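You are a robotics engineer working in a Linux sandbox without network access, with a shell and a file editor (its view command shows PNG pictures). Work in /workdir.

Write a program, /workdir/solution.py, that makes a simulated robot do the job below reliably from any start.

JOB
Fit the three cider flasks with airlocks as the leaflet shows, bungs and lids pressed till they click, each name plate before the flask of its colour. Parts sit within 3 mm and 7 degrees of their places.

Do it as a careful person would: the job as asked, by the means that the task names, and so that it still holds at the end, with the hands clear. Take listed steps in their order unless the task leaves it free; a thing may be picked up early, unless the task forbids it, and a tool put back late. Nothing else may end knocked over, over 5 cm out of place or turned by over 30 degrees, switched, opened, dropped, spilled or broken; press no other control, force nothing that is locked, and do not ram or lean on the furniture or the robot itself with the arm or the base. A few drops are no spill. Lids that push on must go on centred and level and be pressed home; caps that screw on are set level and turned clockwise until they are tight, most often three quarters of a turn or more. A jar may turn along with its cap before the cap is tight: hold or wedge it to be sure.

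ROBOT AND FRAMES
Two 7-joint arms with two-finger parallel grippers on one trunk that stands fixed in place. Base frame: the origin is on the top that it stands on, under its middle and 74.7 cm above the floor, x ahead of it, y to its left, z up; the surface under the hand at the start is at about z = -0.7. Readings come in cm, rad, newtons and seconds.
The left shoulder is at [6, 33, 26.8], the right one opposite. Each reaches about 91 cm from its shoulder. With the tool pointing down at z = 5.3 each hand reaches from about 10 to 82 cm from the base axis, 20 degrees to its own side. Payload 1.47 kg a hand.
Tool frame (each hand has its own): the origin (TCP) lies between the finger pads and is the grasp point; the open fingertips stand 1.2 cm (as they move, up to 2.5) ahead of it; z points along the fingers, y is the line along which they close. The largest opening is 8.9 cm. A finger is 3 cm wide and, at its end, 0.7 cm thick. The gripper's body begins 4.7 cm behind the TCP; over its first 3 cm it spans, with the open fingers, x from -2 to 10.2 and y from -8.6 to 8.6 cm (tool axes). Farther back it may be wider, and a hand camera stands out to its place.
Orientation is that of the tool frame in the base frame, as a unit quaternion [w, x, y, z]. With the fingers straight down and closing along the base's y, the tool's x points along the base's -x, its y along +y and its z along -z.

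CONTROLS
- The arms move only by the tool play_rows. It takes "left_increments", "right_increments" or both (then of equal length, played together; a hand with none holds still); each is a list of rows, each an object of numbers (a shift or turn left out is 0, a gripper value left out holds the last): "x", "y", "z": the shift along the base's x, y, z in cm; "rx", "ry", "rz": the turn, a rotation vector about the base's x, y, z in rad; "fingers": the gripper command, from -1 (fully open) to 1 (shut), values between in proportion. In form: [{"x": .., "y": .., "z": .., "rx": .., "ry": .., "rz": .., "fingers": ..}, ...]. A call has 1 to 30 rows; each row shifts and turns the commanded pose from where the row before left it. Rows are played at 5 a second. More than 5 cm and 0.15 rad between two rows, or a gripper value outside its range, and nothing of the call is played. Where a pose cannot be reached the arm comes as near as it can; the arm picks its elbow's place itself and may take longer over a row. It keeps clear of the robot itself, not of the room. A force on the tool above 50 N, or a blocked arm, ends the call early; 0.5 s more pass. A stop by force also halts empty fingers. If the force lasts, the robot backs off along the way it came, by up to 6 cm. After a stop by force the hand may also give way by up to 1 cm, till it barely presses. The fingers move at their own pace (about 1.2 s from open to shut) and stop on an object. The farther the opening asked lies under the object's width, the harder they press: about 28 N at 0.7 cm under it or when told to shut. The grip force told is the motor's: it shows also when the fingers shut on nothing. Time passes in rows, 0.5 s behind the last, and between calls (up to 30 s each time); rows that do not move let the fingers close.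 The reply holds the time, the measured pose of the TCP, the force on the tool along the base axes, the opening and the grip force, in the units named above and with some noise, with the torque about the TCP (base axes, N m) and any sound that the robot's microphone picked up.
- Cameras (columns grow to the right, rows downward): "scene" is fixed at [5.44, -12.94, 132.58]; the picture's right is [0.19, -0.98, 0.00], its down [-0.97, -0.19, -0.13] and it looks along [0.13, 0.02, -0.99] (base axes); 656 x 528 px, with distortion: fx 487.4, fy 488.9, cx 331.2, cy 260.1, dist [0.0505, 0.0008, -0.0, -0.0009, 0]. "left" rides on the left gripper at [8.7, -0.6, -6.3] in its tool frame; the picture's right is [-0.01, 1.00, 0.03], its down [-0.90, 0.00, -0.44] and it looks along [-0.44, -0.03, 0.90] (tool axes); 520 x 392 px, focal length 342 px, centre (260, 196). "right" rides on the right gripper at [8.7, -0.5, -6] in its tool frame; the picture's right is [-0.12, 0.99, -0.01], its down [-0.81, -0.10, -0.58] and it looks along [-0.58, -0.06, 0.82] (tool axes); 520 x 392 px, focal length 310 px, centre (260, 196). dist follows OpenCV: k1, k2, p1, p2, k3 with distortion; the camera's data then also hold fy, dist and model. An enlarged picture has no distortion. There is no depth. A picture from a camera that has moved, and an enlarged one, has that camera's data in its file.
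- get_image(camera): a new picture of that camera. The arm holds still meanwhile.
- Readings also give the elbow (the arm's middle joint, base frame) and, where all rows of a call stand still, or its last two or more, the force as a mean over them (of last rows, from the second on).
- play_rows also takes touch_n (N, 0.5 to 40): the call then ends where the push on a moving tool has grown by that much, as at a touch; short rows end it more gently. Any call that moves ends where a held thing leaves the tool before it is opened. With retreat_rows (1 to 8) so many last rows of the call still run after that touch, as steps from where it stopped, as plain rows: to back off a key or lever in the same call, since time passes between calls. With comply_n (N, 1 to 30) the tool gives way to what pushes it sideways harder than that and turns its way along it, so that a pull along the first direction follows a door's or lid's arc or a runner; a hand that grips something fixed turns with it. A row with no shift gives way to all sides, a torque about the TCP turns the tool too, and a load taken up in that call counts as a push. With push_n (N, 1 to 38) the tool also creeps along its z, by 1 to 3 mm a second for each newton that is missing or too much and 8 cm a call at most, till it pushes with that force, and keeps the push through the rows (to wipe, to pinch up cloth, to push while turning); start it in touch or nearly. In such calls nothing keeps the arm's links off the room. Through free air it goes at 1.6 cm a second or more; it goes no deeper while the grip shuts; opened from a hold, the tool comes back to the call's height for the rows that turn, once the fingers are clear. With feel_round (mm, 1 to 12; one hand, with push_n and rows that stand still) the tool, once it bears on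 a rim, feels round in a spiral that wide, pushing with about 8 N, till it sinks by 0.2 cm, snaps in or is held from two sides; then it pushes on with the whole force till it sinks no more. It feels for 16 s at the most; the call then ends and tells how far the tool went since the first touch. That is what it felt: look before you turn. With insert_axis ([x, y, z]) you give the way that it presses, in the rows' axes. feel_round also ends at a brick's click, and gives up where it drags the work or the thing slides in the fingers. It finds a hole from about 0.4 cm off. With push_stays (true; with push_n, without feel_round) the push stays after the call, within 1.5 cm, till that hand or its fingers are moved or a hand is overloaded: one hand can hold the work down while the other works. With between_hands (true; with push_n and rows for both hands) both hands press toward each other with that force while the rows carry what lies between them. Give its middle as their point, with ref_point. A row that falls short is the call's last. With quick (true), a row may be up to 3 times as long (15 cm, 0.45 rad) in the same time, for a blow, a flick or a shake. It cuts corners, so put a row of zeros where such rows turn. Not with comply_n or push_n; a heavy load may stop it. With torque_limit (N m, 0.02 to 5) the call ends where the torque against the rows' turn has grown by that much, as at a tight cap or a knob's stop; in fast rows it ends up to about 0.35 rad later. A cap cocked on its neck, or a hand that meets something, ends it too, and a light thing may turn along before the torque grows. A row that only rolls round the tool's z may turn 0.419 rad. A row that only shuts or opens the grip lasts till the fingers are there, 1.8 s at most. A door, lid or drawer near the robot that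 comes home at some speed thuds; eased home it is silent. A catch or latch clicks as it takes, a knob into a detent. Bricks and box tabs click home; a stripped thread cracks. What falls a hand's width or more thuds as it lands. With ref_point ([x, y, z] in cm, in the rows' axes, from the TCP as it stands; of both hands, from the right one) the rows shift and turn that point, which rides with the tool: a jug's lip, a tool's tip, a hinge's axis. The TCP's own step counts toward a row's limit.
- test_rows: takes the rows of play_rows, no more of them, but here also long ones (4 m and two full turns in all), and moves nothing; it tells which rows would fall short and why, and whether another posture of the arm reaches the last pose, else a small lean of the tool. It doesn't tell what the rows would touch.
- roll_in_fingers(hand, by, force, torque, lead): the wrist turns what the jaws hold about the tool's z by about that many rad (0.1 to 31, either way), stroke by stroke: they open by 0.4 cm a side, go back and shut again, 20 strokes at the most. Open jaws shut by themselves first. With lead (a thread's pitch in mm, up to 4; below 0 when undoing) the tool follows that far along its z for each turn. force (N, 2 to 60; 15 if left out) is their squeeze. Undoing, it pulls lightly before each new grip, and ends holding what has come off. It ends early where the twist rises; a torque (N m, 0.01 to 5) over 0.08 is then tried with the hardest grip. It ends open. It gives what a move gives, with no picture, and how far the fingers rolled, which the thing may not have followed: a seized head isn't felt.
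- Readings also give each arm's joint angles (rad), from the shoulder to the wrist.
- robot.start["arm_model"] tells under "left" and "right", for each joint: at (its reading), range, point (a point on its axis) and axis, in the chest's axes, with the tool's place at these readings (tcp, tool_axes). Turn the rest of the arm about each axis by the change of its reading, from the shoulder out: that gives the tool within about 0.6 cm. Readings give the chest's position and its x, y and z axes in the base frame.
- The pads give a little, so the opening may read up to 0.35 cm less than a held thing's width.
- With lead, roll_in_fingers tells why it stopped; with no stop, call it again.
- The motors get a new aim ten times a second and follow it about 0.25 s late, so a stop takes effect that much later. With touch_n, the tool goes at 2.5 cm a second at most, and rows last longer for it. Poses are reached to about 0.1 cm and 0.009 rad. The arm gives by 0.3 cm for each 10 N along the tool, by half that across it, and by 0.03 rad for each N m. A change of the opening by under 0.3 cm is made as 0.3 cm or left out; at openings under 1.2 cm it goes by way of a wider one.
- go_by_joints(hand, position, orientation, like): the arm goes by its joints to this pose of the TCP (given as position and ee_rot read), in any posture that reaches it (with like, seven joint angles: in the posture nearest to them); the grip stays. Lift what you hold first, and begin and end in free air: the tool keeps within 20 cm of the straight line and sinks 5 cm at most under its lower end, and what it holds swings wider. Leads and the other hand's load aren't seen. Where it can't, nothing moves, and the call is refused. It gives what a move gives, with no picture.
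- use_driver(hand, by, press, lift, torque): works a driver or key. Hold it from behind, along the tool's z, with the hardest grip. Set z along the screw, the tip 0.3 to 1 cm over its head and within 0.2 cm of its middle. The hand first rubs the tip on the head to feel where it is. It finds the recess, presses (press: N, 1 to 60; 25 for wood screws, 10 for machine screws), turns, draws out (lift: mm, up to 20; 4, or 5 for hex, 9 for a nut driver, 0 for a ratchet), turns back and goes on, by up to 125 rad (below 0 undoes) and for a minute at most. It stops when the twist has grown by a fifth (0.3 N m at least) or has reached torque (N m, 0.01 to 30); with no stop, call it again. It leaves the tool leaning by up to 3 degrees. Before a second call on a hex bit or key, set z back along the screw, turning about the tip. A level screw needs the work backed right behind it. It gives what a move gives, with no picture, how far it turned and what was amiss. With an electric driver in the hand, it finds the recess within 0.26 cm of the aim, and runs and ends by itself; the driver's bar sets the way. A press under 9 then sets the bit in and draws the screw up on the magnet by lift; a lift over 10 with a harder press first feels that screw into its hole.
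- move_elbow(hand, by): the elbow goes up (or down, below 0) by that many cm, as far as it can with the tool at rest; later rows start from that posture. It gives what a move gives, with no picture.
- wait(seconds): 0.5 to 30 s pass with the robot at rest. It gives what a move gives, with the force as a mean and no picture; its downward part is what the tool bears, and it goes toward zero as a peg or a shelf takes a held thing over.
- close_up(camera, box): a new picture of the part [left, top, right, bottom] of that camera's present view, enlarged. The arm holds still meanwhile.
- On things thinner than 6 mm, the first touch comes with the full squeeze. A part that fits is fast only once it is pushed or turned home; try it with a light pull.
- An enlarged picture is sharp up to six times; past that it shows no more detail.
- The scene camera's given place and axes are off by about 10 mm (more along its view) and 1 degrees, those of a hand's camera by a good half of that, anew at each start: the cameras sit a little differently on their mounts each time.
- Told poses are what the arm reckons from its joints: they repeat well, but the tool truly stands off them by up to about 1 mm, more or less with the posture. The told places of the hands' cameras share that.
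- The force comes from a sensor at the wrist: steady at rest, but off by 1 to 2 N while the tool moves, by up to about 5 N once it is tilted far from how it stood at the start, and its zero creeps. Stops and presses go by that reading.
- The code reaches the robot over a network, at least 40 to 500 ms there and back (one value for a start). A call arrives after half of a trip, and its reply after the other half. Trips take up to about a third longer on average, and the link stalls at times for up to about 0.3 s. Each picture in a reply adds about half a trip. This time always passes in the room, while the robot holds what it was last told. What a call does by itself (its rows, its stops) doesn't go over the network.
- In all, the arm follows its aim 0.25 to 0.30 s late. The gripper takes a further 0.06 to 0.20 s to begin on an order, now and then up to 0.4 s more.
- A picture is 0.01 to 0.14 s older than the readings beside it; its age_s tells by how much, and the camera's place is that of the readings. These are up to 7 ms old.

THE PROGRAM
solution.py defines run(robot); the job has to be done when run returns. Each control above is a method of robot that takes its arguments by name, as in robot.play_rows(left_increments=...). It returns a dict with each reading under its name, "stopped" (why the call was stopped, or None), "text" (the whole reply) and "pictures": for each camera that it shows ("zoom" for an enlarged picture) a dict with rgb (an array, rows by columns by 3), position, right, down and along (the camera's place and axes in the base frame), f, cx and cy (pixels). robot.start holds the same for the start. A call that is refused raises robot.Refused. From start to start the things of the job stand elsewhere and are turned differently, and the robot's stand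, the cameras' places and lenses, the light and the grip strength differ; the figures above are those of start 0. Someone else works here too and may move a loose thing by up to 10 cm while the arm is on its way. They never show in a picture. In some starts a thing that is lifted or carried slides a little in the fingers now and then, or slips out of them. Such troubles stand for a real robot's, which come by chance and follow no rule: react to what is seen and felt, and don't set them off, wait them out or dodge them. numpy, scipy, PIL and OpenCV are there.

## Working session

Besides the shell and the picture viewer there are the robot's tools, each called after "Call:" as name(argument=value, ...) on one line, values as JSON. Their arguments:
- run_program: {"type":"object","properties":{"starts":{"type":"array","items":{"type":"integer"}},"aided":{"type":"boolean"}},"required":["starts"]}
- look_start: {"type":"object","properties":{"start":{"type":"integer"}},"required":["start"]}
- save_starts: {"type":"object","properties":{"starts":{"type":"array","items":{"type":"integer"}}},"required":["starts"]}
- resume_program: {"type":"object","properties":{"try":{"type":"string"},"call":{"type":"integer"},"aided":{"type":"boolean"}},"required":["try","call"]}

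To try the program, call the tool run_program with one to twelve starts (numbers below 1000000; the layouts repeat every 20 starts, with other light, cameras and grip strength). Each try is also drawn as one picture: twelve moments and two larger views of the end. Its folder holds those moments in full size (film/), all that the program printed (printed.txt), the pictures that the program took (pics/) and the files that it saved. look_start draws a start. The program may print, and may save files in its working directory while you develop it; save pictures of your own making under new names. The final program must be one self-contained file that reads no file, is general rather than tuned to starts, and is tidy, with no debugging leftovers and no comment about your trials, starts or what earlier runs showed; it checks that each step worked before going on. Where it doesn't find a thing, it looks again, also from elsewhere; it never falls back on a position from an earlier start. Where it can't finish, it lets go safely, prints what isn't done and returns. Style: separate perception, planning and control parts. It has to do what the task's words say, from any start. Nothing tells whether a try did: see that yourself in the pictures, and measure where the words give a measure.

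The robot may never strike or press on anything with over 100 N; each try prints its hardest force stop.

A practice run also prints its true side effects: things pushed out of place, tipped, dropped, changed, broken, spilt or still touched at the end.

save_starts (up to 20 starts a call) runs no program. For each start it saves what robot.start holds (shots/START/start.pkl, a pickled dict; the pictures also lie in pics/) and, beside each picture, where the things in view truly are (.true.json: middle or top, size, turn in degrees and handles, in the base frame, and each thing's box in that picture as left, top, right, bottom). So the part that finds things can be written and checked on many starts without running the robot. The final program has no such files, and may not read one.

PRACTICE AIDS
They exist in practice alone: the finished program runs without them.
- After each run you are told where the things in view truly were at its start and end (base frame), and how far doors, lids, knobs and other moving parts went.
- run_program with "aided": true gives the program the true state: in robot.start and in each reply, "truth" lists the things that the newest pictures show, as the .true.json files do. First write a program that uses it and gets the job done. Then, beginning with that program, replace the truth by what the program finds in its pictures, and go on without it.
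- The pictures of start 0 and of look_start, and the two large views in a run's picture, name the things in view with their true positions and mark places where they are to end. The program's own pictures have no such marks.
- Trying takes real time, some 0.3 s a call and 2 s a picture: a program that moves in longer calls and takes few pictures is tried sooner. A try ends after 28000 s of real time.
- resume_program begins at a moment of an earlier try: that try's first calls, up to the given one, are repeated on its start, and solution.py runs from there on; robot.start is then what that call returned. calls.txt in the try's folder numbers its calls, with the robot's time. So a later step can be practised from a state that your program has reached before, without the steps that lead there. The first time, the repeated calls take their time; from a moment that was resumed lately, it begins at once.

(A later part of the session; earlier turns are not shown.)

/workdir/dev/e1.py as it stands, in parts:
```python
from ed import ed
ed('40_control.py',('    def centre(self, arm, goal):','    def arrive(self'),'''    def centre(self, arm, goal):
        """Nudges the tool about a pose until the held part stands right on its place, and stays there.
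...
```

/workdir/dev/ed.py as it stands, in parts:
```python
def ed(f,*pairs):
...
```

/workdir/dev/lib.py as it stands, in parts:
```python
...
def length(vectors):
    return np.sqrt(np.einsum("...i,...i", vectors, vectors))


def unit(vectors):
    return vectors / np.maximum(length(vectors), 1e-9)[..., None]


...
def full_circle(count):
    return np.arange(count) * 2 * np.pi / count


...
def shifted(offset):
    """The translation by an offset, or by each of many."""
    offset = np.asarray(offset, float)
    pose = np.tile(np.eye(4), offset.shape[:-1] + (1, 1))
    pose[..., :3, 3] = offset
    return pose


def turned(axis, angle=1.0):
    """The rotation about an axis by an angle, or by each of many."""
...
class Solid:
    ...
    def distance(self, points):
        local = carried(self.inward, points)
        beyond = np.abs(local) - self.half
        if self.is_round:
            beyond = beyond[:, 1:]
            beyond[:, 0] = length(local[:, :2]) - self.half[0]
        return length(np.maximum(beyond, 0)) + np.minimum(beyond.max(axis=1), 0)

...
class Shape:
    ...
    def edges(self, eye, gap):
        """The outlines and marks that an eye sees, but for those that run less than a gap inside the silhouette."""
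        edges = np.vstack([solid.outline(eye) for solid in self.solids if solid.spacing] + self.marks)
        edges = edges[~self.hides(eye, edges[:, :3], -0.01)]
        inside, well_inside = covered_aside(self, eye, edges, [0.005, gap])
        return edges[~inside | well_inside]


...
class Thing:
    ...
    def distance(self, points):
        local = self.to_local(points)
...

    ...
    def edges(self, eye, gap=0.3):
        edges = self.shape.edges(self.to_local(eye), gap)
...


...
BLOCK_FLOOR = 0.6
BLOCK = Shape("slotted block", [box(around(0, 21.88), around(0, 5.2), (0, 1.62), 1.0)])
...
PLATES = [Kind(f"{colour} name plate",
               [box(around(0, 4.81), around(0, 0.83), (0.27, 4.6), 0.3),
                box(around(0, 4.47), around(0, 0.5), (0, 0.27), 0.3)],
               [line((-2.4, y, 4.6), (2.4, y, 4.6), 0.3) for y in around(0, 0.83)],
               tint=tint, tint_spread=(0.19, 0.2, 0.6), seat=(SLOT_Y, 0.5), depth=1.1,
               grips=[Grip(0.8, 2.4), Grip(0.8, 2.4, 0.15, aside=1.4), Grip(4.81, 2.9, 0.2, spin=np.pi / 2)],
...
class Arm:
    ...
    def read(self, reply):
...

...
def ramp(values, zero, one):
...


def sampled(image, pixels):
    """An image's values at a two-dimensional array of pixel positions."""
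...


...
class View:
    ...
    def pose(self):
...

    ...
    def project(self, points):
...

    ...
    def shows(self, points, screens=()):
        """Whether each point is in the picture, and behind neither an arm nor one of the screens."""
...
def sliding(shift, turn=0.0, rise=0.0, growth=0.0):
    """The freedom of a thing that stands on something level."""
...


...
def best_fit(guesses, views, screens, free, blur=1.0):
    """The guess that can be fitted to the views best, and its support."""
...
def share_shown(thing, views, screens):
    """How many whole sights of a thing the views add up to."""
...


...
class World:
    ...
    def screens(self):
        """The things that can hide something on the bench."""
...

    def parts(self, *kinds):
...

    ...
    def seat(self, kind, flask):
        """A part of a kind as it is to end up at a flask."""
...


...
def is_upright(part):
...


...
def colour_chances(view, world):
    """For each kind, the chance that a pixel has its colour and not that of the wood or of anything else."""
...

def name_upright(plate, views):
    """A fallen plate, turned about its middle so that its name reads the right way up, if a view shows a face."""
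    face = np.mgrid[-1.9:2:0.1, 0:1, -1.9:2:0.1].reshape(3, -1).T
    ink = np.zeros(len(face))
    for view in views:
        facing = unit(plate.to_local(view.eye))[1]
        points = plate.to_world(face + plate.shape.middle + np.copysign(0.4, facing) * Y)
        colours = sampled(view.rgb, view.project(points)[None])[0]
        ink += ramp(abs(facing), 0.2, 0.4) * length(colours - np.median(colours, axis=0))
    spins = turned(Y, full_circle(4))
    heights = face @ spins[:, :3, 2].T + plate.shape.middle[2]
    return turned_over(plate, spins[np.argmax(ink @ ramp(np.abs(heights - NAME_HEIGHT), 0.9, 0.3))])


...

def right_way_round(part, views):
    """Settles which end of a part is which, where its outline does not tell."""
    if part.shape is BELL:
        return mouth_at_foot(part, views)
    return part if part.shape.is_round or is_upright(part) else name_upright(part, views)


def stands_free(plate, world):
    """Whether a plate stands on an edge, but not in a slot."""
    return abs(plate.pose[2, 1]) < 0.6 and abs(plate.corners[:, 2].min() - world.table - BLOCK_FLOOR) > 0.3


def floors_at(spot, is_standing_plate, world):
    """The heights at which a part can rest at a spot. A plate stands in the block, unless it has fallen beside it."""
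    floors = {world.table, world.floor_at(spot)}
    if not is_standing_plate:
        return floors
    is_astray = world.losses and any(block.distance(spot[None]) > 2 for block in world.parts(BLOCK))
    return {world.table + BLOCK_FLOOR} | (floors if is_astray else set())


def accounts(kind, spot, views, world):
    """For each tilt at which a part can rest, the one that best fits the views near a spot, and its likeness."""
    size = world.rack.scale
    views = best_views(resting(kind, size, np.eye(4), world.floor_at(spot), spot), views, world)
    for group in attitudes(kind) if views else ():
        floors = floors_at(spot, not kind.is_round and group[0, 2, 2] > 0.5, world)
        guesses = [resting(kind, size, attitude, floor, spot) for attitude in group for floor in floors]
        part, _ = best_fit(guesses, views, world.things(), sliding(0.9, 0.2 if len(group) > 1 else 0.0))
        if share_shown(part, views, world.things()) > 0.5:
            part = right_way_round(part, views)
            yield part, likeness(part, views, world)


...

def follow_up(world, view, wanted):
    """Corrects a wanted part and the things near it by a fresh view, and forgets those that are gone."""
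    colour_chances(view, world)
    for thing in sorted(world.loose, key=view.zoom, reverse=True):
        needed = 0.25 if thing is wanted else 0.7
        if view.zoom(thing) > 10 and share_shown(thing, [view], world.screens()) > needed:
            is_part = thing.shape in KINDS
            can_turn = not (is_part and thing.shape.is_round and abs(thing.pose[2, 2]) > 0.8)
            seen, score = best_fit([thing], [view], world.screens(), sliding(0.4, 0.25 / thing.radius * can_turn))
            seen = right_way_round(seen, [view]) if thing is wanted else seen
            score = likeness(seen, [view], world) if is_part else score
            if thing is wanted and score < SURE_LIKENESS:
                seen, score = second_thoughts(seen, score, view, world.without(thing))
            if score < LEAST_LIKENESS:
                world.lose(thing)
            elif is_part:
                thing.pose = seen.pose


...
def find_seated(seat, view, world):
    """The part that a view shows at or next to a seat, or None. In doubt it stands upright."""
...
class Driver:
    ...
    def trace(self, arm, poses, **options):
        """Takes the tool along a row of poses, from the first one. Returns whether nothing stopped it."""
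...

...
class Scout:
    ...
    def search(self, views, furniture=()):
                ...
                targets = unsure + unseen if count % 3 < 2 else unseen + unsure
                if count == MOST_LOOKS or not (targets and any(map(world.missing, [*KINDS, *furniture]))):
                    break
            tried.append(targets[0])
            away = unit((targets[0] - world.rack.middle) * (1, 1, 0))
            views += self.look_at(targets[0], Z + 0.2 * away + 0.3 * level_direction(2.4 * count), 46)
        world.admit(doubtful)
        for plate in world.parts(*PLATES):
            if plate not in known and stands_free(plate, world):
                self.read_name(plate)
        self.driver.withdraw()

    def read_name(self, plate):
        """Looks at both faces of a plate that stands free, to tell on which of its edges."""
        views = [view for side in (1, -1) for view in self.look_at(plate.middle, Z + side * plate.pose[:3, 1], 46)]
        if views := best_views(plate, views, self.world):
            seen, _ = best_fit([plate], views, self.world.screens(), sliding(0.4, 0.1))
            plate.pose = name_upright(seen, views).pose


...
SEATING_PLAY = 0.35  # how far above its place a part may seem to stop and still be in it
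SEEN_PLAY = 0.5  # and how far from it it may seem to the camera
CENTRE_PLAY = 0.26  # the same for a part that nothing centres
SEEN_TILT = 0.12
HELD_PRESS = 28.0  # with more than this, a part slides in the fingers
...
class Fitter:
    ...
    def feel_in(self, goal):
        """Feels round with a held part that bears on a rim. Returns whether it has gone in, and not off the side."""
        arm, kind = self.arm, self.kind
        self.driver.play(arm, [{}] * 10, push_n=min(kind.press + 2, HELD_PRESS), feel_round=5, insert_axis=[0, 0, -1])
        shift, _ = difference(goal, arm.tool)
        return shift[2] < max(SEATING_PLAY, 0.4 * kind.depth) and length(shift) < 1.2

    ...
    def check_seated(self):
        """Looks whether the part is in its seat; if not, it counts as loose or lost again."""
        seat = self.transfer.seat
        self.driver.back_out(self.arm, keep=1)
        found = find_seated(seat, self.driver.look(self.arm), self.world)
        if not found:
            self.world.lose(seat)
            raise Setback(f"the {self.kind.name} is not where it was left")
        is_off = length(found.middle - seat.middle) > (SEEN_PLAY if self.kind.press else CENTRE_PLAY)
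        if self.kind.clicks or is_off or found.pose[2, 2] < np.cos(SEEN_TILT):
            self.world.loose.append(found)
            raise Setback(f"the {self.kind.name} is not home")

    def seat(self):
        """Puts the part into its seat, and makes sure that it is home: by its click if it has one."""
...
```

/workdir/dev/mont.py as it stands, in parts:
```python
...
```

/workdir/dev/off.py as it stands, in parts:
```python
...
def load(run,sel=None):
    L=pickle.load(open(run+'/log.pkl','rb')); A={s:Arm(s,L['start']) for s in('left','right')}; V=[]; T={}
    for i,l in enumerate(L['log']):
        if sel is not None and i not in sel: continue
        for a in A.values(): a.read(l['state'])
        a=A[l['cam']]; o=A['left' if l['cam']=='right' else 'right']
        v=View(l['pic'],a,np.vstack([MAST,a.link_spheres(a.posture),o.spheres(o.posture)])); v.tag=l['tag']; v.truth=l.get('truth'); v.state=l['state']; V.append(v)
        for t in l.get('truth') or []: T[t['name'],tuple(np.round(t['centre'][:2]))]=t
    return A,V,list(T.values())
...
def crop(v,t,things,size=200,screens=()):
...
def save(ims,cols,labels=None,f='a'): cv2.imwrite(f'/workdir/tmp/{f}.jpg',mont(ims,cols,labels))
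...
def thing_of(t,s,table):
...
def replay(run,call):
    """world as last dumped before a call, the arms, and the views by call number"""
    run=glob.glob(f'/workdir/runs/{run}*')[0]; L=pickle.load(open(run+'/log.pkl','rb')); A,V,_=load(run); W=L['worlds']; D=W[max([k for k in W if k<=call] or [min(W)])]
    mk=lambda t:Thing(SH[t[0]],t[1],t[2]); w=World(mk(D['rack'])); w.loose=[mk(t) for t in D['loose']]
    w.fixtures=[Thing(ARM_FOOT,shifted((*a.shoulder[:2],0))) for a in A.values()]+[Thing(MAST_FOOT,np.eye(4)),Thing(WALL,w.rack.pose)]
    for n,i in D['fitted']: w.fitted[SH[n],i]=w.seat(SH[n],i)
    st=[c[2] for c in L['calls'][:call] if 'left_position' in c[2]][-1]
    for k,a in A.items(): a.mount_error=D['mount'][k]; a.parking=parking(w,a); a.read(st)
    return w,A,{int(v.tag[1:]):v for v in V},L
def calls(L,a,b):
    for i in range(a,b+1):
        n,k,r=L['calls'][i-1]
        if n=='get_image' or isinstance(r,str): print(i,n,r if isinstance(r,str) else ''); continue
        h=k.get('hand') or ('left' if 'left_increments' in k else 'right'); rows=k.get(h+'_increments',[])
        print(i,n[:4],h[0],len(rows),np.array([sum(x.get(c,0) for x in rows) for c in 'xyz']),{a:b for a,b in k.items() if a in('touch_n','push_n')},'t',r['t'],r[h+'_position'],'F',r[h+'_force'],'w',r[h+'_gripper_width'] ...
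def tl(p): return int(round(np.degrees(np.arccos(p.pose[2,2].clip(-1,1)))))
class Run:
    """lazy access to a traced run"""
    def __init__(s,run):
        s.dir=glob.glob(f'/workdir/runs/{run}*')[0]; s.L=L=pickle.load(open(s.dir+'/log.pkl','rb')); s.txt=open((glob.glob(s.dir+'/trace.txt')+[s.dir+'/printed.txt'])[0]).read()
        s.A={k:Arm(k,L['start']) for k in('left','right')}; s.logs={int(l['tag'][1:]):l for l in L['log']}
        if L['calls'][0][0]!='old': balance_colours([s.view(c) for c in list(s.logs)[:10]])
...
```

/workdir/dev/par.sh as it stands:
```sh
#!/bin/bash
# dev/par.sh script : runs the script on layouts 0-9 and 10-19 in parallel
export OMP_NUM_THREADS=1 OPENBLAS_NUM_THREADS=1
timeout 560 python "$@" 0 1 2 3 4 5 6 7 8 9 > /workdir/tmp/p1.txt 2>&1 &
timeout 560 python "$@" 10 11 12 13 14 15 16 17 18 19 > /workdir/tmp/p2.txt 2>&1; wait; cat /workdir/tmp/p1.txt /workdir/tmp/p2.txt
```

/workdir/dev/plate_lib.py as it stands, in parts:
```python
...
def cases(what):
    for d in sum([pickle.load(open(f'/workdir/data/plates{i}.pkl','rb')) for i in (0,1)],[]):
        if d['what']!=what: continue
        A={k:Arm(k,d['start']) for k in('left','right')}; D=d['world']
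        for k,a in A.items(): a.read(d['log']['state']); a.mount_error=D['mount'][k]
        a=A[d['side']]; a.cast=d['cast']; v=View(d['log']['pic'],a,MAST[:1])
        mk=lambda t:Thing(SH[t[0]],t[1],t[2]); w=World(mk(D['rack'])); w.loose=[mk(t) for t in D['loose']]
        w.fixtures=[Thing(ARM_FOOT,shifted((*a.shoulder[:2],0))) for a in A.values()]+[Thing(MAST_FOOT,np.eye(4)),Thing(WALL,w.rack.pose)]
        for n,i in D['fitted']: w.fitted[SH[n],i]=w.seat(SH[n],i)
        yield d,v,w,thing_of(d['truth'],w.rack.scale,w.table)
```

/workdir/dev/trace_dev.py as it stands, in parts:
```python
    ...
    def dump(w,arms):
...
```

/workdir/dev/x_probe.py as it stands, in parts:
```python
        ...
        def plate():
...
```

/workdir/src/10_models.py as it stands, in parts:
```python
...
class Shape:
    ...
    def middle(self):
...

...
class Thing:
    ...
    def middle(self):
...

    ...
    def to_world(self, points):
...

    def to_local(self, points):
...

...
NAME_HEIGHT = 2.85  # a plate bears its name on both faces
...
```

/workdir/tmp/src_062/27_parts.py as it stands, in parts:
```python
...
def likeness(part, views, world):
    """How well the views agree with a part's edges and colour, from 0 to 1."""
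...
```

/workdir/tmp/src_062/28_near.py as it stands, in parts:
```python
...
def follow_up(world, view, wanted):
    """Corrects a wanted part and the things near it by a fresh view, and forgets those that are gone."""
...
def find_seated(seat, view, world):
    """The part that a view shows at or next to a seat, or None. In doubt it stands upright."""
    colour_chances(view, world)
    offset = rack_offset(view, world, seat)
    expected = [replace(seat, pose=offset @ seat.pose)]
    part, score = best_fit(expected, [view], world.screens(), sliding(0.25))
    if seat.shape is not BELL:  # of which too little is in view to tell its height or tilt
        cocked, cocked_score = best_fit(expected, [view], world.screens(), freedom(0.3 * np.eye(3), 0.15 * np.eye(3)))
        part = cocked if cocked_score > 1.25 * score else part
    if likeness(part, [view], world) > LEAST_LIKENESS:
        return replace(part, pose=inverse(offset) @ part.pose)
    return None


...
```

```bash
cd /workdir/dev; cat > t2.py <<'E'
from off import *
for d in sorted(sum([glob.glob(f'/workdir/runs/{r}*') for r in sys.argv[1:]],[])):
    if not glob.glob(d+'/log.pkl'): continue
    L=pickle.load(open(d+'/log.pkl','rb')); C=L['calls']; txt=open((glob.glob(d+'/trace.txt')+[d+'/printed.txt'])[0]).read()
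    T=[(int(m[1]),m[2],m[3]) for m in re.finditer(r' *(\d+) +\d+ next_transfer ======== \w+ (.*?)@.*/\d+ w([\d.]+)',txt)]
    for i,(n,k,r) in enumerate(C):
        if 'feel_round' in k and isinstance(r,dict):
            h='left' if 'left_increments' in k else 'right'; s=np.subtract(r[h+'_position'],C[i-1][2][h+'_position'])
            print(d[14:],i+1,[t[1:] for t in T if t[0]<i][-1:],'lat %.2f dz %.2f t %.0f'%(length(s[:2]),s[2],r['t']-C[i-1][2]['t']),(r['stopped'] or '')[30:90],r.get('heard'))
E
(python t2.py 046 048 051 054 > ../tmp/p1.txt & python t2.py 061 062 > ../tmp/p2.txt; wait); cat ../tmp/p1.txt ../tmp/p2.txt
```

```text
046_start81 135 [('bung', '3.7')] lat 0.15 dz -0.82 t 3  it sank and bears again, or is held from two sides; the com snap
046_start81 291 [('cup', '3.8')] lat 0.08 dz -0.62 t 3  it sank and bears again, or is held from two sides; the com None
046_start92 89 [('red name plate', '4.5')] lat 0.14 dz -0.92 t 3 : it sank and bears again, or is held from two sides; the co None
046_start96 219 [('cup', '4.1')] lat 0.23 dz -2.42 t 4 : it sank and bears again, or is held from two sides; the co None
046_start96 281 [('cup', '4.1')] lat 0.36 dz -2.48 t 11 : it sank and bears again, or is held from two sides; the co None
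046_start97 89 [('red name plate', '4.7')] lat 0.14 dz -0.96 t 3 : it sank and bears again, or is held from two sides; the co None
051_start202 181 [('bung', '3.9')] lat 0.18 dz -1.08 t 3 : it sank and bears again, or is held from two sides; the co snap
051_start202 209 [('bung', '3.9')] lat 0.11 dz -0.80 t 3 : it sank and bears again, or is held from two sides; the co snap
051_start203 150 [('bung', '3.9')] lat 0.07 dz -0.70 t 3 : it sank and bears again, or is held from two sides; the co None
051_start210 282 [('cup', '3.9')] lat 0.35 dz -2.48 t 4 : it sank and bears again, or is held from two sides; the co None
051_start210 309 [('cup', '3.9')] lat 0.21 dz -2.53 t 4 : it sank and bears again, or is held from two sides; the co None
051_start211 124 [('green name plate', '4.8')] lat 0.08 dz -0.98 t 3 : it sank and bears again, or is held from two sides; the co None
051_start212 407 [('bung', '3.8')] lat 0.04 dz -0.60 t 3  it sank and bears again, or is held from two sides; the com None
051_start212 492 [('cup', '3.9')] lat 0.44 dz -2.32 t 9  it sank and bears again, or is held from two sides; the com None
051_start214 278 [('bung', '4.0')] lat 0.27 dz -0.84 t 11  it sank and bears again, or is held from two sides; the com snap
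051_start214 365 [('bung', '4.0')] lat 0.09 dz -0.87 t 3 : it sank and bears again, or is held from two sides; the co None
051_start214 398 [('bung', '4.0')] lat 0.36 dz -0.62 t 14 : it sank and bears again, or is held from two sides; the co None
051_start217 203 [('bung', '4.0')] lat 0.12 dz -1.03 t 3  it sank and bears again, or is held from two sides; the com snap
051_start218 56 [('yellow name plate', '4.6')] lat 0.16 dz -0.94 t 3 : it sank and bears again, or is held from two sides; the co None
051_start218 83 [('red name plate', '4.6')] lat 0.02 dz -0.97 t 3 : it sank and bears again, or is held from two sides; the co None
051_start218 110 [('green name plate', '4.6')] lat 0.19 dz -0.98 t 3 : it sank and bears again, or is held from two sides; the co None
051_start219 353 [('cup', '4.2')] lat 0.61 dz -0.12 t 17  None
051_start219 362 [('cup', '4.2')] lat 0.53 dz -0.06 t 17  None
051_start219 373 [('cup', '4.2')] lat 0.56 dz -2.71 t 9 : it sank and bears again, or is held from two sides; the co None
054_start220 276 [('bung', '4.3')] lat 0.08 dz -0.90 t 3 : it sank and bears again, or is held from two sides; the co snap
054_start220 358 [('cup', '4.4')] lat 0.23 dz -0.76 t 3  it sank and bears again, or is held from two sides; the com None
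054_start221 133 [('red name plate', '4.4')] lat 0.33 dz -1.07 t 6  it sank and bears again, or is held from two sides; the com None
054_start224 88 [('yellow name plate', '0.8')] lat 0.16 dz -0.97 t 7 : it sank and bears again, or is held from two sides; the co None
054_start224 115 [('red name plate', '4.9')] lat 0.15 dz -1.02 t 3 : it sank and bears again, or is held from two sides; the co None
054_start224 232 [('bung', '4.1')] lat 0.02 dz -0.71 t 10 : it sank and bears again, or is held from two sides; the co snap
054_start226 79 [('red name plate', '4.5')] lat 0.13 dz -0.95 t 3 : it sank and bears again, or is held from two sides; the co None
054_start226 107 [('green name plate', '4.5')] lat 0.28 dz -1.06 t 5 : it sank and bears again, or is held from two sides; the co None
054_start226 135 [('bung', '3.8')] lat 0.19 dz -1.20 t 3 : it sank and bears again, or is held from two sides; the co snap
054_start226 160 [('bung', '3.8')] lat 0.05 dz -0.79 t 3 : it sank and bears again, or is held from two sides; the co snap
054_start226 185 [('bung', '3.8')] lat 0.06 dz -0.72 t 3 : it sank and bears again, or is held from two sides; the co snap
054_start227 104 [('green name plate', '4.5')] lat 0.12 dz -0.99 t 3 : it sank and bears again, or is held from two sides; the co None
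054_start227 131 [('bung', '3.8')] lat 0.04 dz -0.62 t 3 : it sank and bears again, or is held from two sides; the co None
054_start228 170 [('bung', '3.9')] lat 0.05 dz -0.58 t 3  it sank and bears again, or is held from two sides; the com None
054_start229 193 [('bung', '4.3')] lat 0.15 dz -0.68 t 18  None
054_start234 194 [('bung', '4.1')] lat 0.23 dz -0.93 t 14 : it sank and bears again, or is held from two sides; the co snap
054_start235 218 [('bung', '4.2')] lat 0.14 dz -0.69 t 7  it sank and bears again, or is held from two sides; the com None
054_start235 251 [('bung', '4.2')] lat 0.04 dz -0.64 t 2 : it sank and bears again, or is held from two sides; the co None
054_start237 209 [('bung', '3.9')] lat 0.06 dz -0.57 t 3  it sank and bears again, or is held from two sides; the com None
054_start237 242 [('bung', '3.9')] lat 0.10 dz -0.17 t 8 : it sank and bears again, or is held from two sides; the co snap
054_start237 271 [('cup', '4.0')] lat 0.15 dz -2.39 t 4  it sank and bears again, or is held from two sides; the com None
054_start238 80 [('red name plate', '4.6')] lat 0.24 dz -1.04 t 4 : it sank and bears again, or is held from two sides; the co None
054_start238 107 [('green name plate', '4.6')] lat 0.12 dz -0.99 t 4 : it sank and bears again, or is held from two sides; the co None
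054_start238 134 [('bung', '3.9')] lat 0.22 dz -1.11 t 3 : it sank and bears again, or is held from two sides; the co snap
054_start238 159 [('bung', '3.9')] lat 0.18 dz -1.02 t 3 : it sank and bears again, or is held from two sides; the co snap
054_start238 184 [('bung', '3.9')] lat 0.26 dz -1.12 t 3 : it sank and bears again, or is held from two sides; the co snap
061_start240 158 [('bung', '4.3')] lat 0.10 dz -0.88 t 3  it sank and bears again, or is held from two sides; the com snap
061_start242 259 [('cup', '4.1')] lat 0.12 dz -2.21 t 21  None
061_start244 89 [('red name plate', '4.9')] lat 0.16 dz -1.06 t 3 : it sank and bears again, or is held from two sides; the co None
061_start244 150 [('bung', '4.1')] lat 0.14 dz -0.92 t 3 : it sank and bears again, or is held from two sides; the co snap
061_start246 55 [('yellow name plate', '4.5')] lat 0.06 dz -0.97 t 3 : it sank and bears again, or is held from two sides; the co None
061_start246 82 [('red name plate', '4.5')] lat 0.01 dz -0.91 t 4 : it sank and bears again, or is held from two sides; the co None
061_start246 110 [('green name plate', '4.5')] lat 0.13 dz -0.96 t 3 : it sank and bears again, or is held from two sides; the co None
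061_start248 166 [('bung', '3.9')] lat 0.09 dz -0.76 t 3 : it sank and bears again, or is held from two sides; the co snap
061_start249 90 [('red name plate', '5.2')] lat 0.16 dz -1.10 t 3 : it sank and bears again, or is held from two sides; the co None
061_start249 153 [('green name plate', '5.2')] lat 1.31 dz -2.17 t 17 : it sank and bears again, or is held from two sides; the co None
061_start250 126 [('green name plate', '4.5')] lat 0.48 dz -1.06 t 6 : it sank and bears again, or is held from two sides; the co None
061_start250 220 [('bung', '3.8')] lat 0.04 dz -0.17 t 9  it sank and bears again, or is held from two sides; the com snap
061_start250 250 [('cup', '3.8')] lat 0.11 dz -2.39 t 5  it sank and bears again, or is held from two sides; the com None
061_start252 86 [('yellow name plate', '0.8')] lat 0.23 dz -0.89 t 7 : it sank and bears again, or is held from two sides; the co None
061_start252 333 [('cup', '3.9')] lat 0.16 dz -2.21 t 4  it sank and bears again, or is held from two sides; the com None
061_start255 189 [('bung', '4.2')] lat 0.06 dz -0.72 t 8  it sank and bears again, or is held from two sides; the com snap
062_start241 64 [('yellow name plate', '4.4')] lat 0.77 dz -0.42 t 17  None
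062_start241 142 [('red name plate', '4.4')] lat 0.13 dz -0.93 t 3  it sank and bears again, or is held from two sides; the com None
062_start249 107 [('red name plate', '5.2')] lat 0.44 dz -1.22 t 7 : it sank and bears again, or is held from two sides; the co None
062_start249 136 [('red name plate', '5.2')] lat 0.53 dz -1.20 t 7  it sank and bears again, or is held from two sides; the com None
062_start249 163 [('red name plate', '5.2')] lat 0.64 dz -1.20 t 12  it sank and bears again, or is held from two sides; the com None
062_start249 300 [('bung', '4.4')] lat 0.06 dz -0.70 t 3 : it sank and bears again, or is held from two sides; the co None
062_start257 229 [('bung', '3.9')] lat 0.10 dz -0.75 t 3 : it sank and bears again, or is held from two sides; the co snap
062_start257 284 [('cup', '4.0')] lat 0.19 dz -2.24 t 5  it sank and bears again, or is held from two sides; the com None
062_start258 81 [('red name plate', '4.6')] lat 0.17 dz -0.95 t 7 : it sank and bears again, or is held from two sides; the co None
062_start258 108 [('green name plate', '4.6')] lat 0.09 dz -0.96 t 3 : it sank and bears again, or is held from two sides; the co None
062_start258 136 [('bung', '3.9')] lat 0.17 dz -0.95 t 3 : it sank and bears again, or is held from two sides; the co snap
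062_start258 219 [('cup', '4.0')] lat 0.19 dz -2.30 t 5  it sank and bears again, or is held from two sides; the com None
062_start258 246 [('cup', '4.0')] lat 0.25 dz -2.24 t 19  None
062_start260 158 [('bung', '4.3')] lat 0.08 dz -0.80 t 3  it sank and bears again, or is held from two sides; the com snap
062_start261 57 [('yellow name plate', '4.4')] lat 0.45 dz -1.04 t 8  it sank and bears again, or is held from two sides; the com None
062_start261 162 [('red name plate', '4.4')] lat 0.36 dz -1.03 t 9  it sank and bears again, or is held from two sides; the com None
062_start261 190 [('green name plate', '4.4')] lat 0.05 dz -0.93 t 3 : it sank and bears again, or is held from two sides; the co None
062_start261 241 [('bung', '3.7')] lat 0.21 dz -0.04 t 17  None
062_start261 335 [('cup', '3.8')] lat 0.67 dz -1.41 t 10  it sank and bears again, or is held from two sides; the com None
062_start262 173 [('bung', '4.0')] lat 0.10 dz -0.84 t 3 : it sank and bears again, or is held from two sides; the co None
062_start262 205 [('bung', '4.0')] lat 0.08 dz -0.78 t 3 : it sank and bears again, or is held from two sides; the co snap
062_start263 152 [('green name plate', '0.8')] lat 0.14 dz -0.87 t 8 : it sank and bears again, or is held from two sides; the co None
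062_start263 308 [('cup', '4.0')] lat 0.22 dz -2.31 t 10 : it sank and bears again, or is held from two sides; the co None
```

```bash
cd /workdir/dev; cat > name_data.py <<'E'
"""distant oblique views of upright plates"""
from off import *
out=[]
for run in sys.argv[2:]:
  for d in sorted(glob.glob(f'/workdir/runs/{run}*')):
    try: R=Run(d.split('/')[-1]); w=R.world(0)
    except Exception: continue
    W=R.L['worlds']; n=0
    for c in R.logs:
        l=R.logs[c]
        for t in l.get('truth') or []:
            if 'plate' not in t['name'] or 1<t['tilt']<88: continue
            T=thing_of(t,w.rack.scale,w.table); eye=np.array(l['pic']['position']); 
            if not 30<length(T.middle-eye)<58 or abs(unit(T.to_local(eye))[1])<.45 or n>=8: continue
            side=l['cam']; n+=1
            out.append(dict(run=d[14:17]+'_'+d.split('start')[1],c=c,what='far',side=side,log=l,
            start={k:(x if k!='pictures' else {s:{a:b for a,b in q.items() if a!='rgb'} for s,q in x.items()}) for k,x in R.L['start'].items()},
            world=W[max([k for k in W if k<c] or [min(W)])],cast=R.A[side].cast,truth=t))
pickle.dump(out,open(f'/workdir/data/plates{sys.argv[1]}.pkl','wb')); print(len(out))
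E
export OMP_NUM_THREADS=1; (timeout 500 python name_data.py 2 046 048 051 060 &  timeout 500 python name_data.py 3 054 061 062; wait); sed -i "s/for i in (0,1)\]/for i in ((2,3) if what=='far' else (0,1))]/" plate_lib.py
cat > t1.py <<'E'
from plate_lib import *
def inks(plate, views, screens, mode):
    face = np.mgrid[-1.9:2:0.1, 0:1, -1.9:2:0.1].reshape(3, -1).T
    ink = np.zeros(len(face))
    for view in views:
        facing = unit(plate.to_local(view.eye))[1]
        points = plate.to_world(face + plate.shape.middle + np.copysign(0.4, facing) * Y)
        colours = sampled(view.rgb, view.project(points)[None])[0]
        ground=np.median(colours,axis=0); shown=1
        if mode==1: shown=view.shows(points,screens)
        if mode==2: shown=ramp(length(face),1.9,1.1)
        if mode==3: shown=view.shows(points-.3*Z,screens)
        ink += ramp(abs(facing), 0.2, 0.4) * length(colours - ground)*shown
    spins = turned(Y, full_circle(4))
    heights = face @ spins[:, :3, 2].T + plate.shape.middle[2]
    k=ink @ ramp(np.abs(heights - NAME_HEIGHT), 0.9, 0.3)/400
    return k[1:].max()/(k[0]+1e-3)
out=[]
for what in ('far','follow_up'):
  for d,v,w,T in cases(what):
    if d['truth']['tilt']>1 and not (what=='follow_up' and d['run']=='062_249'): continue
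    if d['truth']['tilt']>1: T=[p for p in w.loose if p.shape is T.shape][0]; T=replace(T,pose=shifted(d['truth']['centre']-T.middle)@T.pose)
    colour_chances(v,w); S=[s for s in w.screens() if s.shape is not T.shape]
    if share_shown(T,[v],S)<.55: continue
    p,_=best_fit([T],[v],S,sliding(.3,.05))
    out.append((np.array([inks(p,[v],S,m) for m in range(4)]),d['run'],d['c'],what,d['truth']['tilt'],crop(v,p,[p],200)))
for what in ('far','follow_up'):
    K=np.array([o[0] for o in out if o[3]==what and o[4]<2 and o[0][0]>0]); print(what,len(K)); print(np.percentile(K,[50,90,98,100],axis=0))
for o in out:
    if o[4]>2: print(*o[:-1])
out.sort(key=lambda o:-o[0][2]); sel=out[:14]
save([o[-1] for o in sel],7,[f'{o[1]} {o[0][2]:.2f}' for o in sel])
E
timeout 560 python t1.py
```

```text
154
288
far 21
[[0.76 0.59 0.74 0.54]
 [1.18 0.75 1.16 0.68]
 [1.72 0.93 1.27 0.84]
 [1.92 1.05 1.34 0.94]]
follow_up 127
[[0.91 0.66 0.75 0.59]
 [1.56 0.92 1.27 0.71]
 [1.77 1.02 1.44 0.79]
 [1.95 1.34 1.66 1.03]]
[1.75 1.75 1.65 1.75] 062_249 87 follow_up 90
[1.79 1.35 1.61 1.23] 062_249 119 follow_up 90
[1.81 1.35 1.71 1.21] 062_249 146 follow_up 90
```

```bash
cd /workdir/dev; python - <<'E'
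s=open('t1.py').read()
s=s.replace('''        if mode==1: shown=view.shows(points,screens)
        if mode==2: shown=ramp(length(face),1.9,1.1)
        if mode==3: shown=view.shows(points-.3*Z,screens)
''','''        shown=view.shows(points-.3*Z,screens)
        if mode==1: ground=np.median(colours[shown],axis=0)
        if mode>=2: ground=cv2.medianBlur(np.uint8(colours.reshape(39,39,3)),(13,19)[mode-2]).reshape(-1,3)
''')
open('t1.py','w').write(s)
E
timeout 560 python t1.py
```

```text
far 20
[[0.55 0.56 0.46 0.46]
 [0.68 0.75 0.61 0.58]
 [0.85 0.97 0.64 0.62]
 [0.94 1.1  0.65 0.64]]
follow_up 127
[[0.59 0.62 0.55 0.55]
 [0.71 0.79 0.6  0.64]
 [0.79 0.94 0.62 0.67]
 [1.03 1.5  0.66 0.7 ]]
[1.75 1.75 1.63 1.7 ] 062_249 87 follow_up 90
[1.23 1.24 1.18 1.26] 062_249 119 follow_up 90
[1.21 1.23 1.19 1.26] 062_249 146 follow_up 90
numpy/_core/fromnumeric.py:3860: RuntimeWarning: Mean of empty slice.
  return _methods._mean(a, axis=axis, dtype=dtype,
numpy/_core/_methods.py:136: RuntimeWarning: invalid value encountered in divide
  ret = um.true_divide(
```

```bash
cd /workdir/dev; grep -n "def screens" -A6 ../src/25_finding.py; grep -n "def lose" -A12 ../src/25_finding.py; grep -n "stands_free\|right_way_round\|name_upright" ../src/*.py *.py | grep -v "^lib.py\|^e.py" | cut -c1-140; cat > e.py <<'E'
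from ed import ed
ed('27_parts.py',('def name_upright','    spins = turned(Y'),'''def name_upright(plate, views, world):
    """A fallen plate, turned about its middle so that its name reads the right way up, if a view shows a face."""
    grid = np.mgrid[-1.9:2:0.1, 0:1, -1.9:2:0.1][:, :, 0].T
    face, ink = grid.reshape(-1, 3), np.zeros(len(grid) ** 2)
    for view in views:
        facing = unit(plate.to_local(view.eye))[1]
        points = plate.to_world(face + plate.shape.middle + np.copysign(0.4, facing) * Y)
        colours = sampled(view.rgb, view.project(points.reshape(grid.shape)))
        strokes = length(colours - cv2.medianBlur(np.uint8(colours), 13)).ravel()
        ink += ramp(abs(facing), 0.2, 0.4) * strokes * view.shows(points - 0.3 * Z, world.screens())
''',
'def right_way_round(part, views):','def right_way_round(part, views, world):',
'''    return part if part.shape.is_round or is_upright(part) else name_upright(part, views)
''','''    if part.shape in PLATES and (world.losses or not is_upright(part)):
        return name_upright(part, views, world)
    return part
''',
('def stands_free','def floors_at'),'',
'''    is_astray = world.losses and any(block.distance(spot[None]) > 2 for block in world.parts(BLOCK))
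    return {world.table + BLOCK_FLOOR} | (floors if is_astray else set())
''','''    if any(block.distance(spot[None]) < 2 for block in world.parts(BLOCK)):
        floors.remove(world.table)
    return {world.table + BLOCK_FLOOR} | (floors if world.losses else set())
''',
'A plate stands in the block, unless it has fallen beside it.','A plate stands in the block, unless it has fallen.',
'            part = right_way_round(part, views)\n','            part = right_way_round(part, views, world)\n',
'    part = right_way_round(part, views)\n    return','    part = right_way_round(part, views, world)\n    return')
ed('28_near.py','right_way_round(seen, [view])','right_way_round(seen, [view], world)')
ed('40_control.py','if plate not in known and stands_free(plate, world):','if world.losses and plate not in known and abs(plate.pose[2, 1]) < 0.6:',
'"""Looks at both faces of a plate that stands free, to tell on which of its edges."""','"""Looks at both faces of a standing plate, to tell on which of its edges it stands, and how high."""',
'''sliding(0.4, 0.1))
            plate.pose = name_upright(seen, views).pose''','''sliding(0.4, 0.1, rise=0.6 * (len(views) > 1)))
            plate.pose = name_upright(seen, views, self.world).pose''',
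'and length(shift) < 1.2','and shift[2] > -1 and length(shift[:2]) < 0.7',
'''SEEN_PLAY = 0.5  # and how far from it it may seem to the camera
CENTRE_PLAY = 0.26  # the same for a part that nothing centres
''','''SEEN_PLAY = 0.27  # and how far from it it may seem to the camera
''','(SEEN_PLAY if self.kind.press else CENTRE_PLAY)','SEEN_PLAY')
ed('40_control.py','return shift[2] < max(SEATING_PLAY, 0.4 * kind.depth) and shift[2] > -1 and','return -1 < shift[2] < max(SEATING_PLAY, 0.4 * kind.depth) and')
E
python e.py; cd ..; python dev/build.py; cd dev; cat > t1.py <<'E'
from plate_lib import *
E=[]
for d,v,w,T in cases('find_seated'):
    s=min((w.seat(T.shape,i) for i in range(3)),key=lambda s:length(s.middle-T.middle)); f=find_seated(s,v,w)
    if f is None: print(d['run'],None,d['truth']['tilt']); continue
    e=(f.middle-s.middle)@s.pose[:3,:3]; E.append(length(e))
    if length(e)>.15 or tl(f)>1 or d['truth']['tilt']>1: print(d['run'],d['c'],e,tl(f),'true',d['truth']['tilt'],d['cur'][2])
print(len(E))
E
python t1.py
```

```text
45:    def screens(self):
46-        """The things that can hide something on the bench."""
47-        return [thing for thing in self.things() if thing.shape is not WALL]
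48-
49-    def parts(self, *kinds):
50-        return [thing for thing in self.loose if thing.shape in kinds]
51-
65:    def lose(self, thing):
66-        self.loose = self.without(thing).loose
67-        self.losses.append(np.append(thing.middle[:2], self.table + 2))
68-
69-    def has_loss_near(self, spot):
70-        return any(length(spot - loss) < 20 for loss in self.losses)
71-
72-    def seat(self, kind, flask):
73-        """A part of a kind as it is to end up at a flask."""
74-        return replace(self.rack, shape=kind,
75-                       pose=self.rack.pose @ shifted(self.rack.scale * np.array([FLASK_XS[flask], *kind.seat])))
76-
77-
../src/27_parts.py:75:def name_upright(plate, views):
../src/27_parts.py:100:def right_way_round(part, views):
../src/27_parts.py:104:    return part if part.shape.is_round or is_upright(part) else name_upright(part, views)
../src/27_parts.py:107:def stands_free(plate, world):
../src/27_parts.py:130:            part = right_way_round(part, views)
../src/27_parts.py:148:    part = right_way_round(part, views)
../src/28_near.py:24:            seen = right_way_round(seen, [view]) if thing is wanted else seen
../src/40_control.py:313:            if plate not in known and stands_free(plate, world):
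../src/40_control.py:322:            plate.pose = name_upright(seen, views).pose
2624 lines
042_121 110 [ 0.18 -0.02  0.  ] 0 true 0 0.7
042_121 164 [0.12 0.09 0.  ] 0 true 0 4.5
048_25 None 90
048_45 None 87
048_85 None 89
051_202 66 [ 0.19 -0.01  0.  ] 0 true 0 0.8
051_212 322 [0.09 0.13 0.  ] 0 true 0 0.8
054_237 92 [0.44 0.08 0.  ] 0 true 90 0.8
054_237 129 [-0.29 -0.05  0.  ] 0 true 0 4.7
061_249 None 59
061_250 67 [ 0.18 -0.01  0.  ] 0 true 0 4.5
062_241 69 [-0.74  0.96 -0.11] 13 true 90 4.4
062_249 112 [ 0.01  0.52 -0.7 ] 1 true 90 5.2
062_249 141 [-0.04  0.16  0.  ] 0 true 90 5.2
062_249 168 [0.06 0.16 0.  ] 0 true 90 5.2
193
```

```bash
cd /workdir/dev; cat > e.py <<'E'
from ed import ed
ed('27_parts.py','''        ink += ramp(abs(facing), 0.2, 0.4) * strokes * view.shows(points - 0.3 * Z, world.screens())
''','''        out_of_slot = view.shows(points - 0.3 * Z, [world.rack, *world.parts(BLOCK)])
        ink += ramp(abs(facing), 0.2, 0.4) * strokes * out_of_slot
''')
ed('28_near.py','''        part = cocked if cocked_score > 1.25 * score else part
''','''        part = right_way_round(cocked if cocked_score > 1.25 * score else part, [view], world)
''')
E
python e.py; cd ..; python dev/build.py; cd dev; cat > t1.py <<'E'
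from plate_lib import *
E=[]
if sys.argv[1]=='0':
  for d,v,w,T in cases('find_seated'):
    w.losses=[np.array([500,0,0.])]
    s=min((w.seat(T.shape,i) for i in range(3)),key=lambda s:length(s.middle-T.middle)); f=find_seated(s,v,w)
    if f is None: continue
    e=(f.middle-s.middle)@s.pose[:3,:3]; E.append(length(e))
    if length(e)>.25 or tl(f)>1 or d['truth']['tilt']>1: print(d['run'],d['c'],e,tl(f),'true',d['truth']['tilt'],d['cur'][2])
else:
  for d,v,w,T in cases('follow_up'):
    w.losses=[T.middle]
    P=[p for p in w.loose if p.shape is T.shape]
    if not P or length(P[0].middle-T.middle)>2: continue
    p=P[0]; z0=p.pose[:3,2]; t0=tl(p)
    follow_up(w,v,p); e=(p.middle-T.middle); l=likeness(p,[v],w); E.append(e)
    if length(e[:2])>.4 or tl(p)>2 or abs(e[2])>.3 or d['truth']['tilt']>1: print(d['run'],d['c'],e,t0,tl(p),'true',d['truth']['tilt'],'%.2f same %.1f'%(l,z0@p.pose[:3,2]),p in w.loose)
print(len(E))
E
export OMP_NUM_THREADS=1; (timeout 560 python t1.py 0 > ../tmp/p1.txt &  timeout 560 python t1.py 1 > ../tmp/p2.txt; wait); cat ../tmp/p1.txt ../tmp/p2.txt; head -20 drop_test.py
```

```text
2625 lines
054_237 92 [0.44 0.08 0.  ] 0 true 90 0.8
054_237 129 [-0.29 -0.05  0.  ] 0 true 0 4.7
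062_241 69 [-0.74  0.96 -0.11] 13 true 90 4.4
062_249 112 [ 0.01  0.52 -0.7 ] 1 true 90 5.2
062_249 141 [-0.04  0.16  0.  ] 90 true 90 5.2
062_249 168 [0.06 0.16 0.  ] 90 true 90 5.2
193
042_129 109 [ 0.02 -0.05  0.04] 90 90 true 90 0.48 same 1.0 True
042_129 134 [0.01 0.09 0.04] 90 90 true 90 0.64 same 1.0 True
051_201 113 [-0.12 -0.07  0.02] 90 90 true 90 0.53 same 1.0 True
051_219 61 [-0.04 -0.04  0.04] 90 90 true 90 0.66 same 1.0 True
051_219 80 [-0.01 -0.01  0.04] 90 90 true 90 0.63 same 1.0 True
054_220 72 [-0.01  0.01  0.03] 90 90 true 90 0.67 same 1.0 True
054_220 101 [0.01 0.06 0.03] 90 90 true 90 0.72 same 1.0 True
054_220 130 [0.04 0.05 0.03] 90 90 true 90 0.74 same 1.0 True
054_220 157 [0.03 0.05 0.03] 90 90 true 90 0.72 same 1.0 True
054_221 116 [0.12 0.08 0.01] 90 90 true 90 0.48 same 1.0 True
054_237 65 [-0.03  0.43  0.49] 0 0 true 90 0.58 same 1.0 True
061_244 101 [ 0.    0.23 -0.14] 0 16 true 0 0.50 same 1.0 True
061_249 133 [-0.07  0.04 -0.84] 90 90 true 108 0.49 same 1.0 True
061_249 174 [ 0.05  0.   -0.03] 90 53 true 59 0.67 same 0.0 True
061_249 179 [ 0.04 -0.05 -0.12] 25 56 true 59 0.68 same 0.9 True
061_249 184 [ 0.13  0.03 -0.07] 0 57 true 59 0.69 same 0.5 True
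061_249 201 [ 0.07 -0.01 -0.16] 90 50 true 59 0.68 same 0.0 True
061_249 206 [-0.89 -0.85  1.52] 0 48 true 59 0.63 same 0.7 True
061_249 211 [ 0.06 -0.01  0.04] 24 59 true 59 0.33 same 0.8 True
061_249 228 [ 0.09 -0.03 -0.13] 90 50 true 59 0.68 same 0.0 True
061_249 235 [1.09 0.82 0.99] 0 0 true 59 0.36 same 1.0 True
061_249 256 [-0.11 -0.11  0.31] 57 57 true 66 0.55 same 1.0 True
062_241 74 [-0.2  -0.02  0.07] 12 90 true 90 0.75 same 0.2 True
062_241 92 [-0.16 -0.05  0.1 ] 90 90 true 90 0.71 same 1.0 True
062_241 184 [ 0.13  0.17 -0.02] 86 83 true 90 0.73 same -0.0 True
062_249 87 [-0.12 -0.08 -0.18] 0 90 true 90 0.61 same 0.0 True
062_249 119 [ 0.46  0.23 -0.76] 1 1 true 90 0.56 same 1.0 True
062_249 146 [ 0.61  0.3  -0.7 ] 1 1 true 90 0.55 same 1.0 True
062_261 93 [-0.13  0.13  0.09] 90 90 true 90 0.56 same 1.0 True
062_261 116 [0.15 0.01 0.09] 90 90 true 90 0.63 same 1.0 True
062_263 73 [-0.33  0.24 -0.14] 0 0 true 0 0.65 same 1.0 True
252
"""share of dropped parts for which there is a plan"""
from off import *
import os
def samples(n,count=10):
    w,A,V=full_world(n); arms=list(A.values()); rng=np.random.default_rng(n); s=w.rack.scale
    for a in arms: a.posture=a.parking
    for k in range(count):
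        W=replace(w,loose=list(w.loose),fitted={}); step=k%5; flask=rng.integers(3); kind=PLATES[flask] if step==0 else AIRLOCK[step-1]
        for st in range(step+1):
            for f in FLASK_ORDER:
                if st==step and f==flask: break
                kk=PLATES[f] if st==0 else AIRLOCK[st-1]; W.loose.remove(W.parts(kk)[0]); W.fitted[kk,f]=W.seat(kk,f)
        src=W.parts(kind)[0]; seat=W.seat(kind,flask)
        for p in W.parts(kind): W.loose.remove(p)
        if not Planner(W,arms,src).seating_grasps(seat): continue
        def pts(p): return p.to_world(np.vstack([kind.corners,0.5*kind.corners+0.5*kind.middle,kind.middle]))
        def free(p): return min(t.distance(pts(p)).min() for t in W.things())>-0.06 and W.over_bench(p.middle)
        for _ in range(200):
            spot=src.middle+(seat.middle-src.middle)*rng.uniform(0,1)+rng.normal(size=3)*10
            att=turned(Z,rng.uniform(0,6.28))@turned(X,-np.radians(rng.choice([0,*kind.tilts,kind.tilts[0]] if kind.is_round and kind is not CUP else [90])))
```

```bash
cd /workdir/dev; cat find_test2.py | head -30; ./par.sh find_test.py | cut -c1-220
```

```text
from cup_test import *
for n in map(int,sys.argv[1:]):
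    run=runs[n*4 if n<19 else 2]; R=Run(run); W=R.L['worlds']; c0=[k for k in sorted(W) if len(W[k]['loose'])>10][0]; c1=int(re.search(r'^ *(\d+) +\d+ next_tr',R.txt,re.M)[1]); w=R.world(c0)
    V=[R.view(c) for c in [c for c in R.logs if c<=c1][:18]]; t0=time.time(); out=[]
    T_={(t['name'],*np.round(t['centre'][:2])):t for v in V for t in v.truth or []}
    true=[thing_of(t,w.rack.scale,0) for t in T_.values() if NAMES.get(t['name']) in KINDS]
    w.loose=[t for t in w.loose if t.shape is LEAFLET]; ALL=find_parts(KINDS,V,w)
    for k in KINDS:
        F=[(p,l) for p,l in ALL.items() if p.shape is k]; o=[]; T=[t for t in true if t.shape is k]; hit=set()
        for p,sc in F:
            t=min(T,key=lambda t:length(t.middle-p.middle)); e=length(t.middle-p.middle)
            if e<3 and t not in hit: o.append(f'{sc*100:.0f}'+(f'(e{e:.1f})' if e>.7 else '')+(f'(t{tl(p)})' if abs(tl(p)-tl(t))>15 else '')); hit.add(t)
            elif sc>.27: o.append(f'X{sc*100:.0f}')
        out.append(' '.join(o+[f'MISS{len(best_views(t,V,w))}' for t in T if t not in hit]))
    print(run[-3:],len(V),' | '.join(out),'%.0fs'%(time.time()-t0),flush=True)
0 50 | 55 | 52 | 54 54 47 | 71 63 53 X32 X30 X28 | 73 65 65 | 69 63 63 25s
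1 57 | 57 | 52 | 58 52 52 | 61 59 56 | 63 60 57 | 64 63 56 34s
2 48 | 57 | 45 | 56 55 51 | 65 61 55 X29 | 63 63 59 | 57 54 52 37s
3 51 | 69 | 57 | 61 56 53 | 66 64 53 X30 X30 X29 | 67 65 63 | 69 65 65 36s
4 52 | 60 X30 | 47 | 59 57 55 | 65 62 51 | 67 65 61 | 63 60 56 43s
5 36 | 63 | 37 | 54 52 49 | 69 68 53 | 60 54 53 | 60 58 54 28s
6 46 | 56 | 45 | 60 51 51 | 61 45 27(e0.7)(a164) | 64 60 55 | 62 59 56 28s
7 57 | 63 | 49 | 59 53 51 | 74 69 X29 MISS3 | 66 65 63 | 64 60 60 28s
8 47 | 51 | 52 | 53 51 40 | 56 56 55 X31 X30 | 61 57 49 | 59 55 51 35s
9 41 | 52 | 43 | 60 60 54 | 70 60 39 | 61 60 57 | 59 58 56 27s
10 53 | 57 | 49 | 53 52 49 | 66 41 MISS0 | 66 66 62 | 67 63 59 35s
11 52 | 37 | 53 | 59 58 47 | 67 51 38 | 62 59 55 | 61 60 53 X31 45s
12 50 | 39 X30 | 51 | 58 51 47 | 70 59 48 X32 | 65 58 57 | 57 56 51 29s
13 47 | 54 | 43 | 57 53 53 | 63 59 54 | 65 59 59 | 62 61 54 23s
14 54 X30 X30 | 55 | 53 | 61 58 48 | 54 51 31 X28 | 61 59 57 | 67 57 51 39s
15 52 | 52 | 56 | 58 56 54 | 63 62 56 X28 X27 | 68 65 58 | 65 61 61 30s
16 45 | 59 | 49 | 57 51 25 | 59 56 46 X30 | 65 61 34 | 63 60 59 X30 32s
17 51 | 51 | 50 | 54 53 45 | 63 59 46 | 59 58 57 | 56 52 51 30s
18 49 | 45 | 47 | 55 52 52 | 50 50 49 X29 | 64 56 55 | 62 54 50 46s
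19 42 | 51 | 46 | 56 52 45 | 61 52 51 | 49 49 46 | 55 55 50 39s
```

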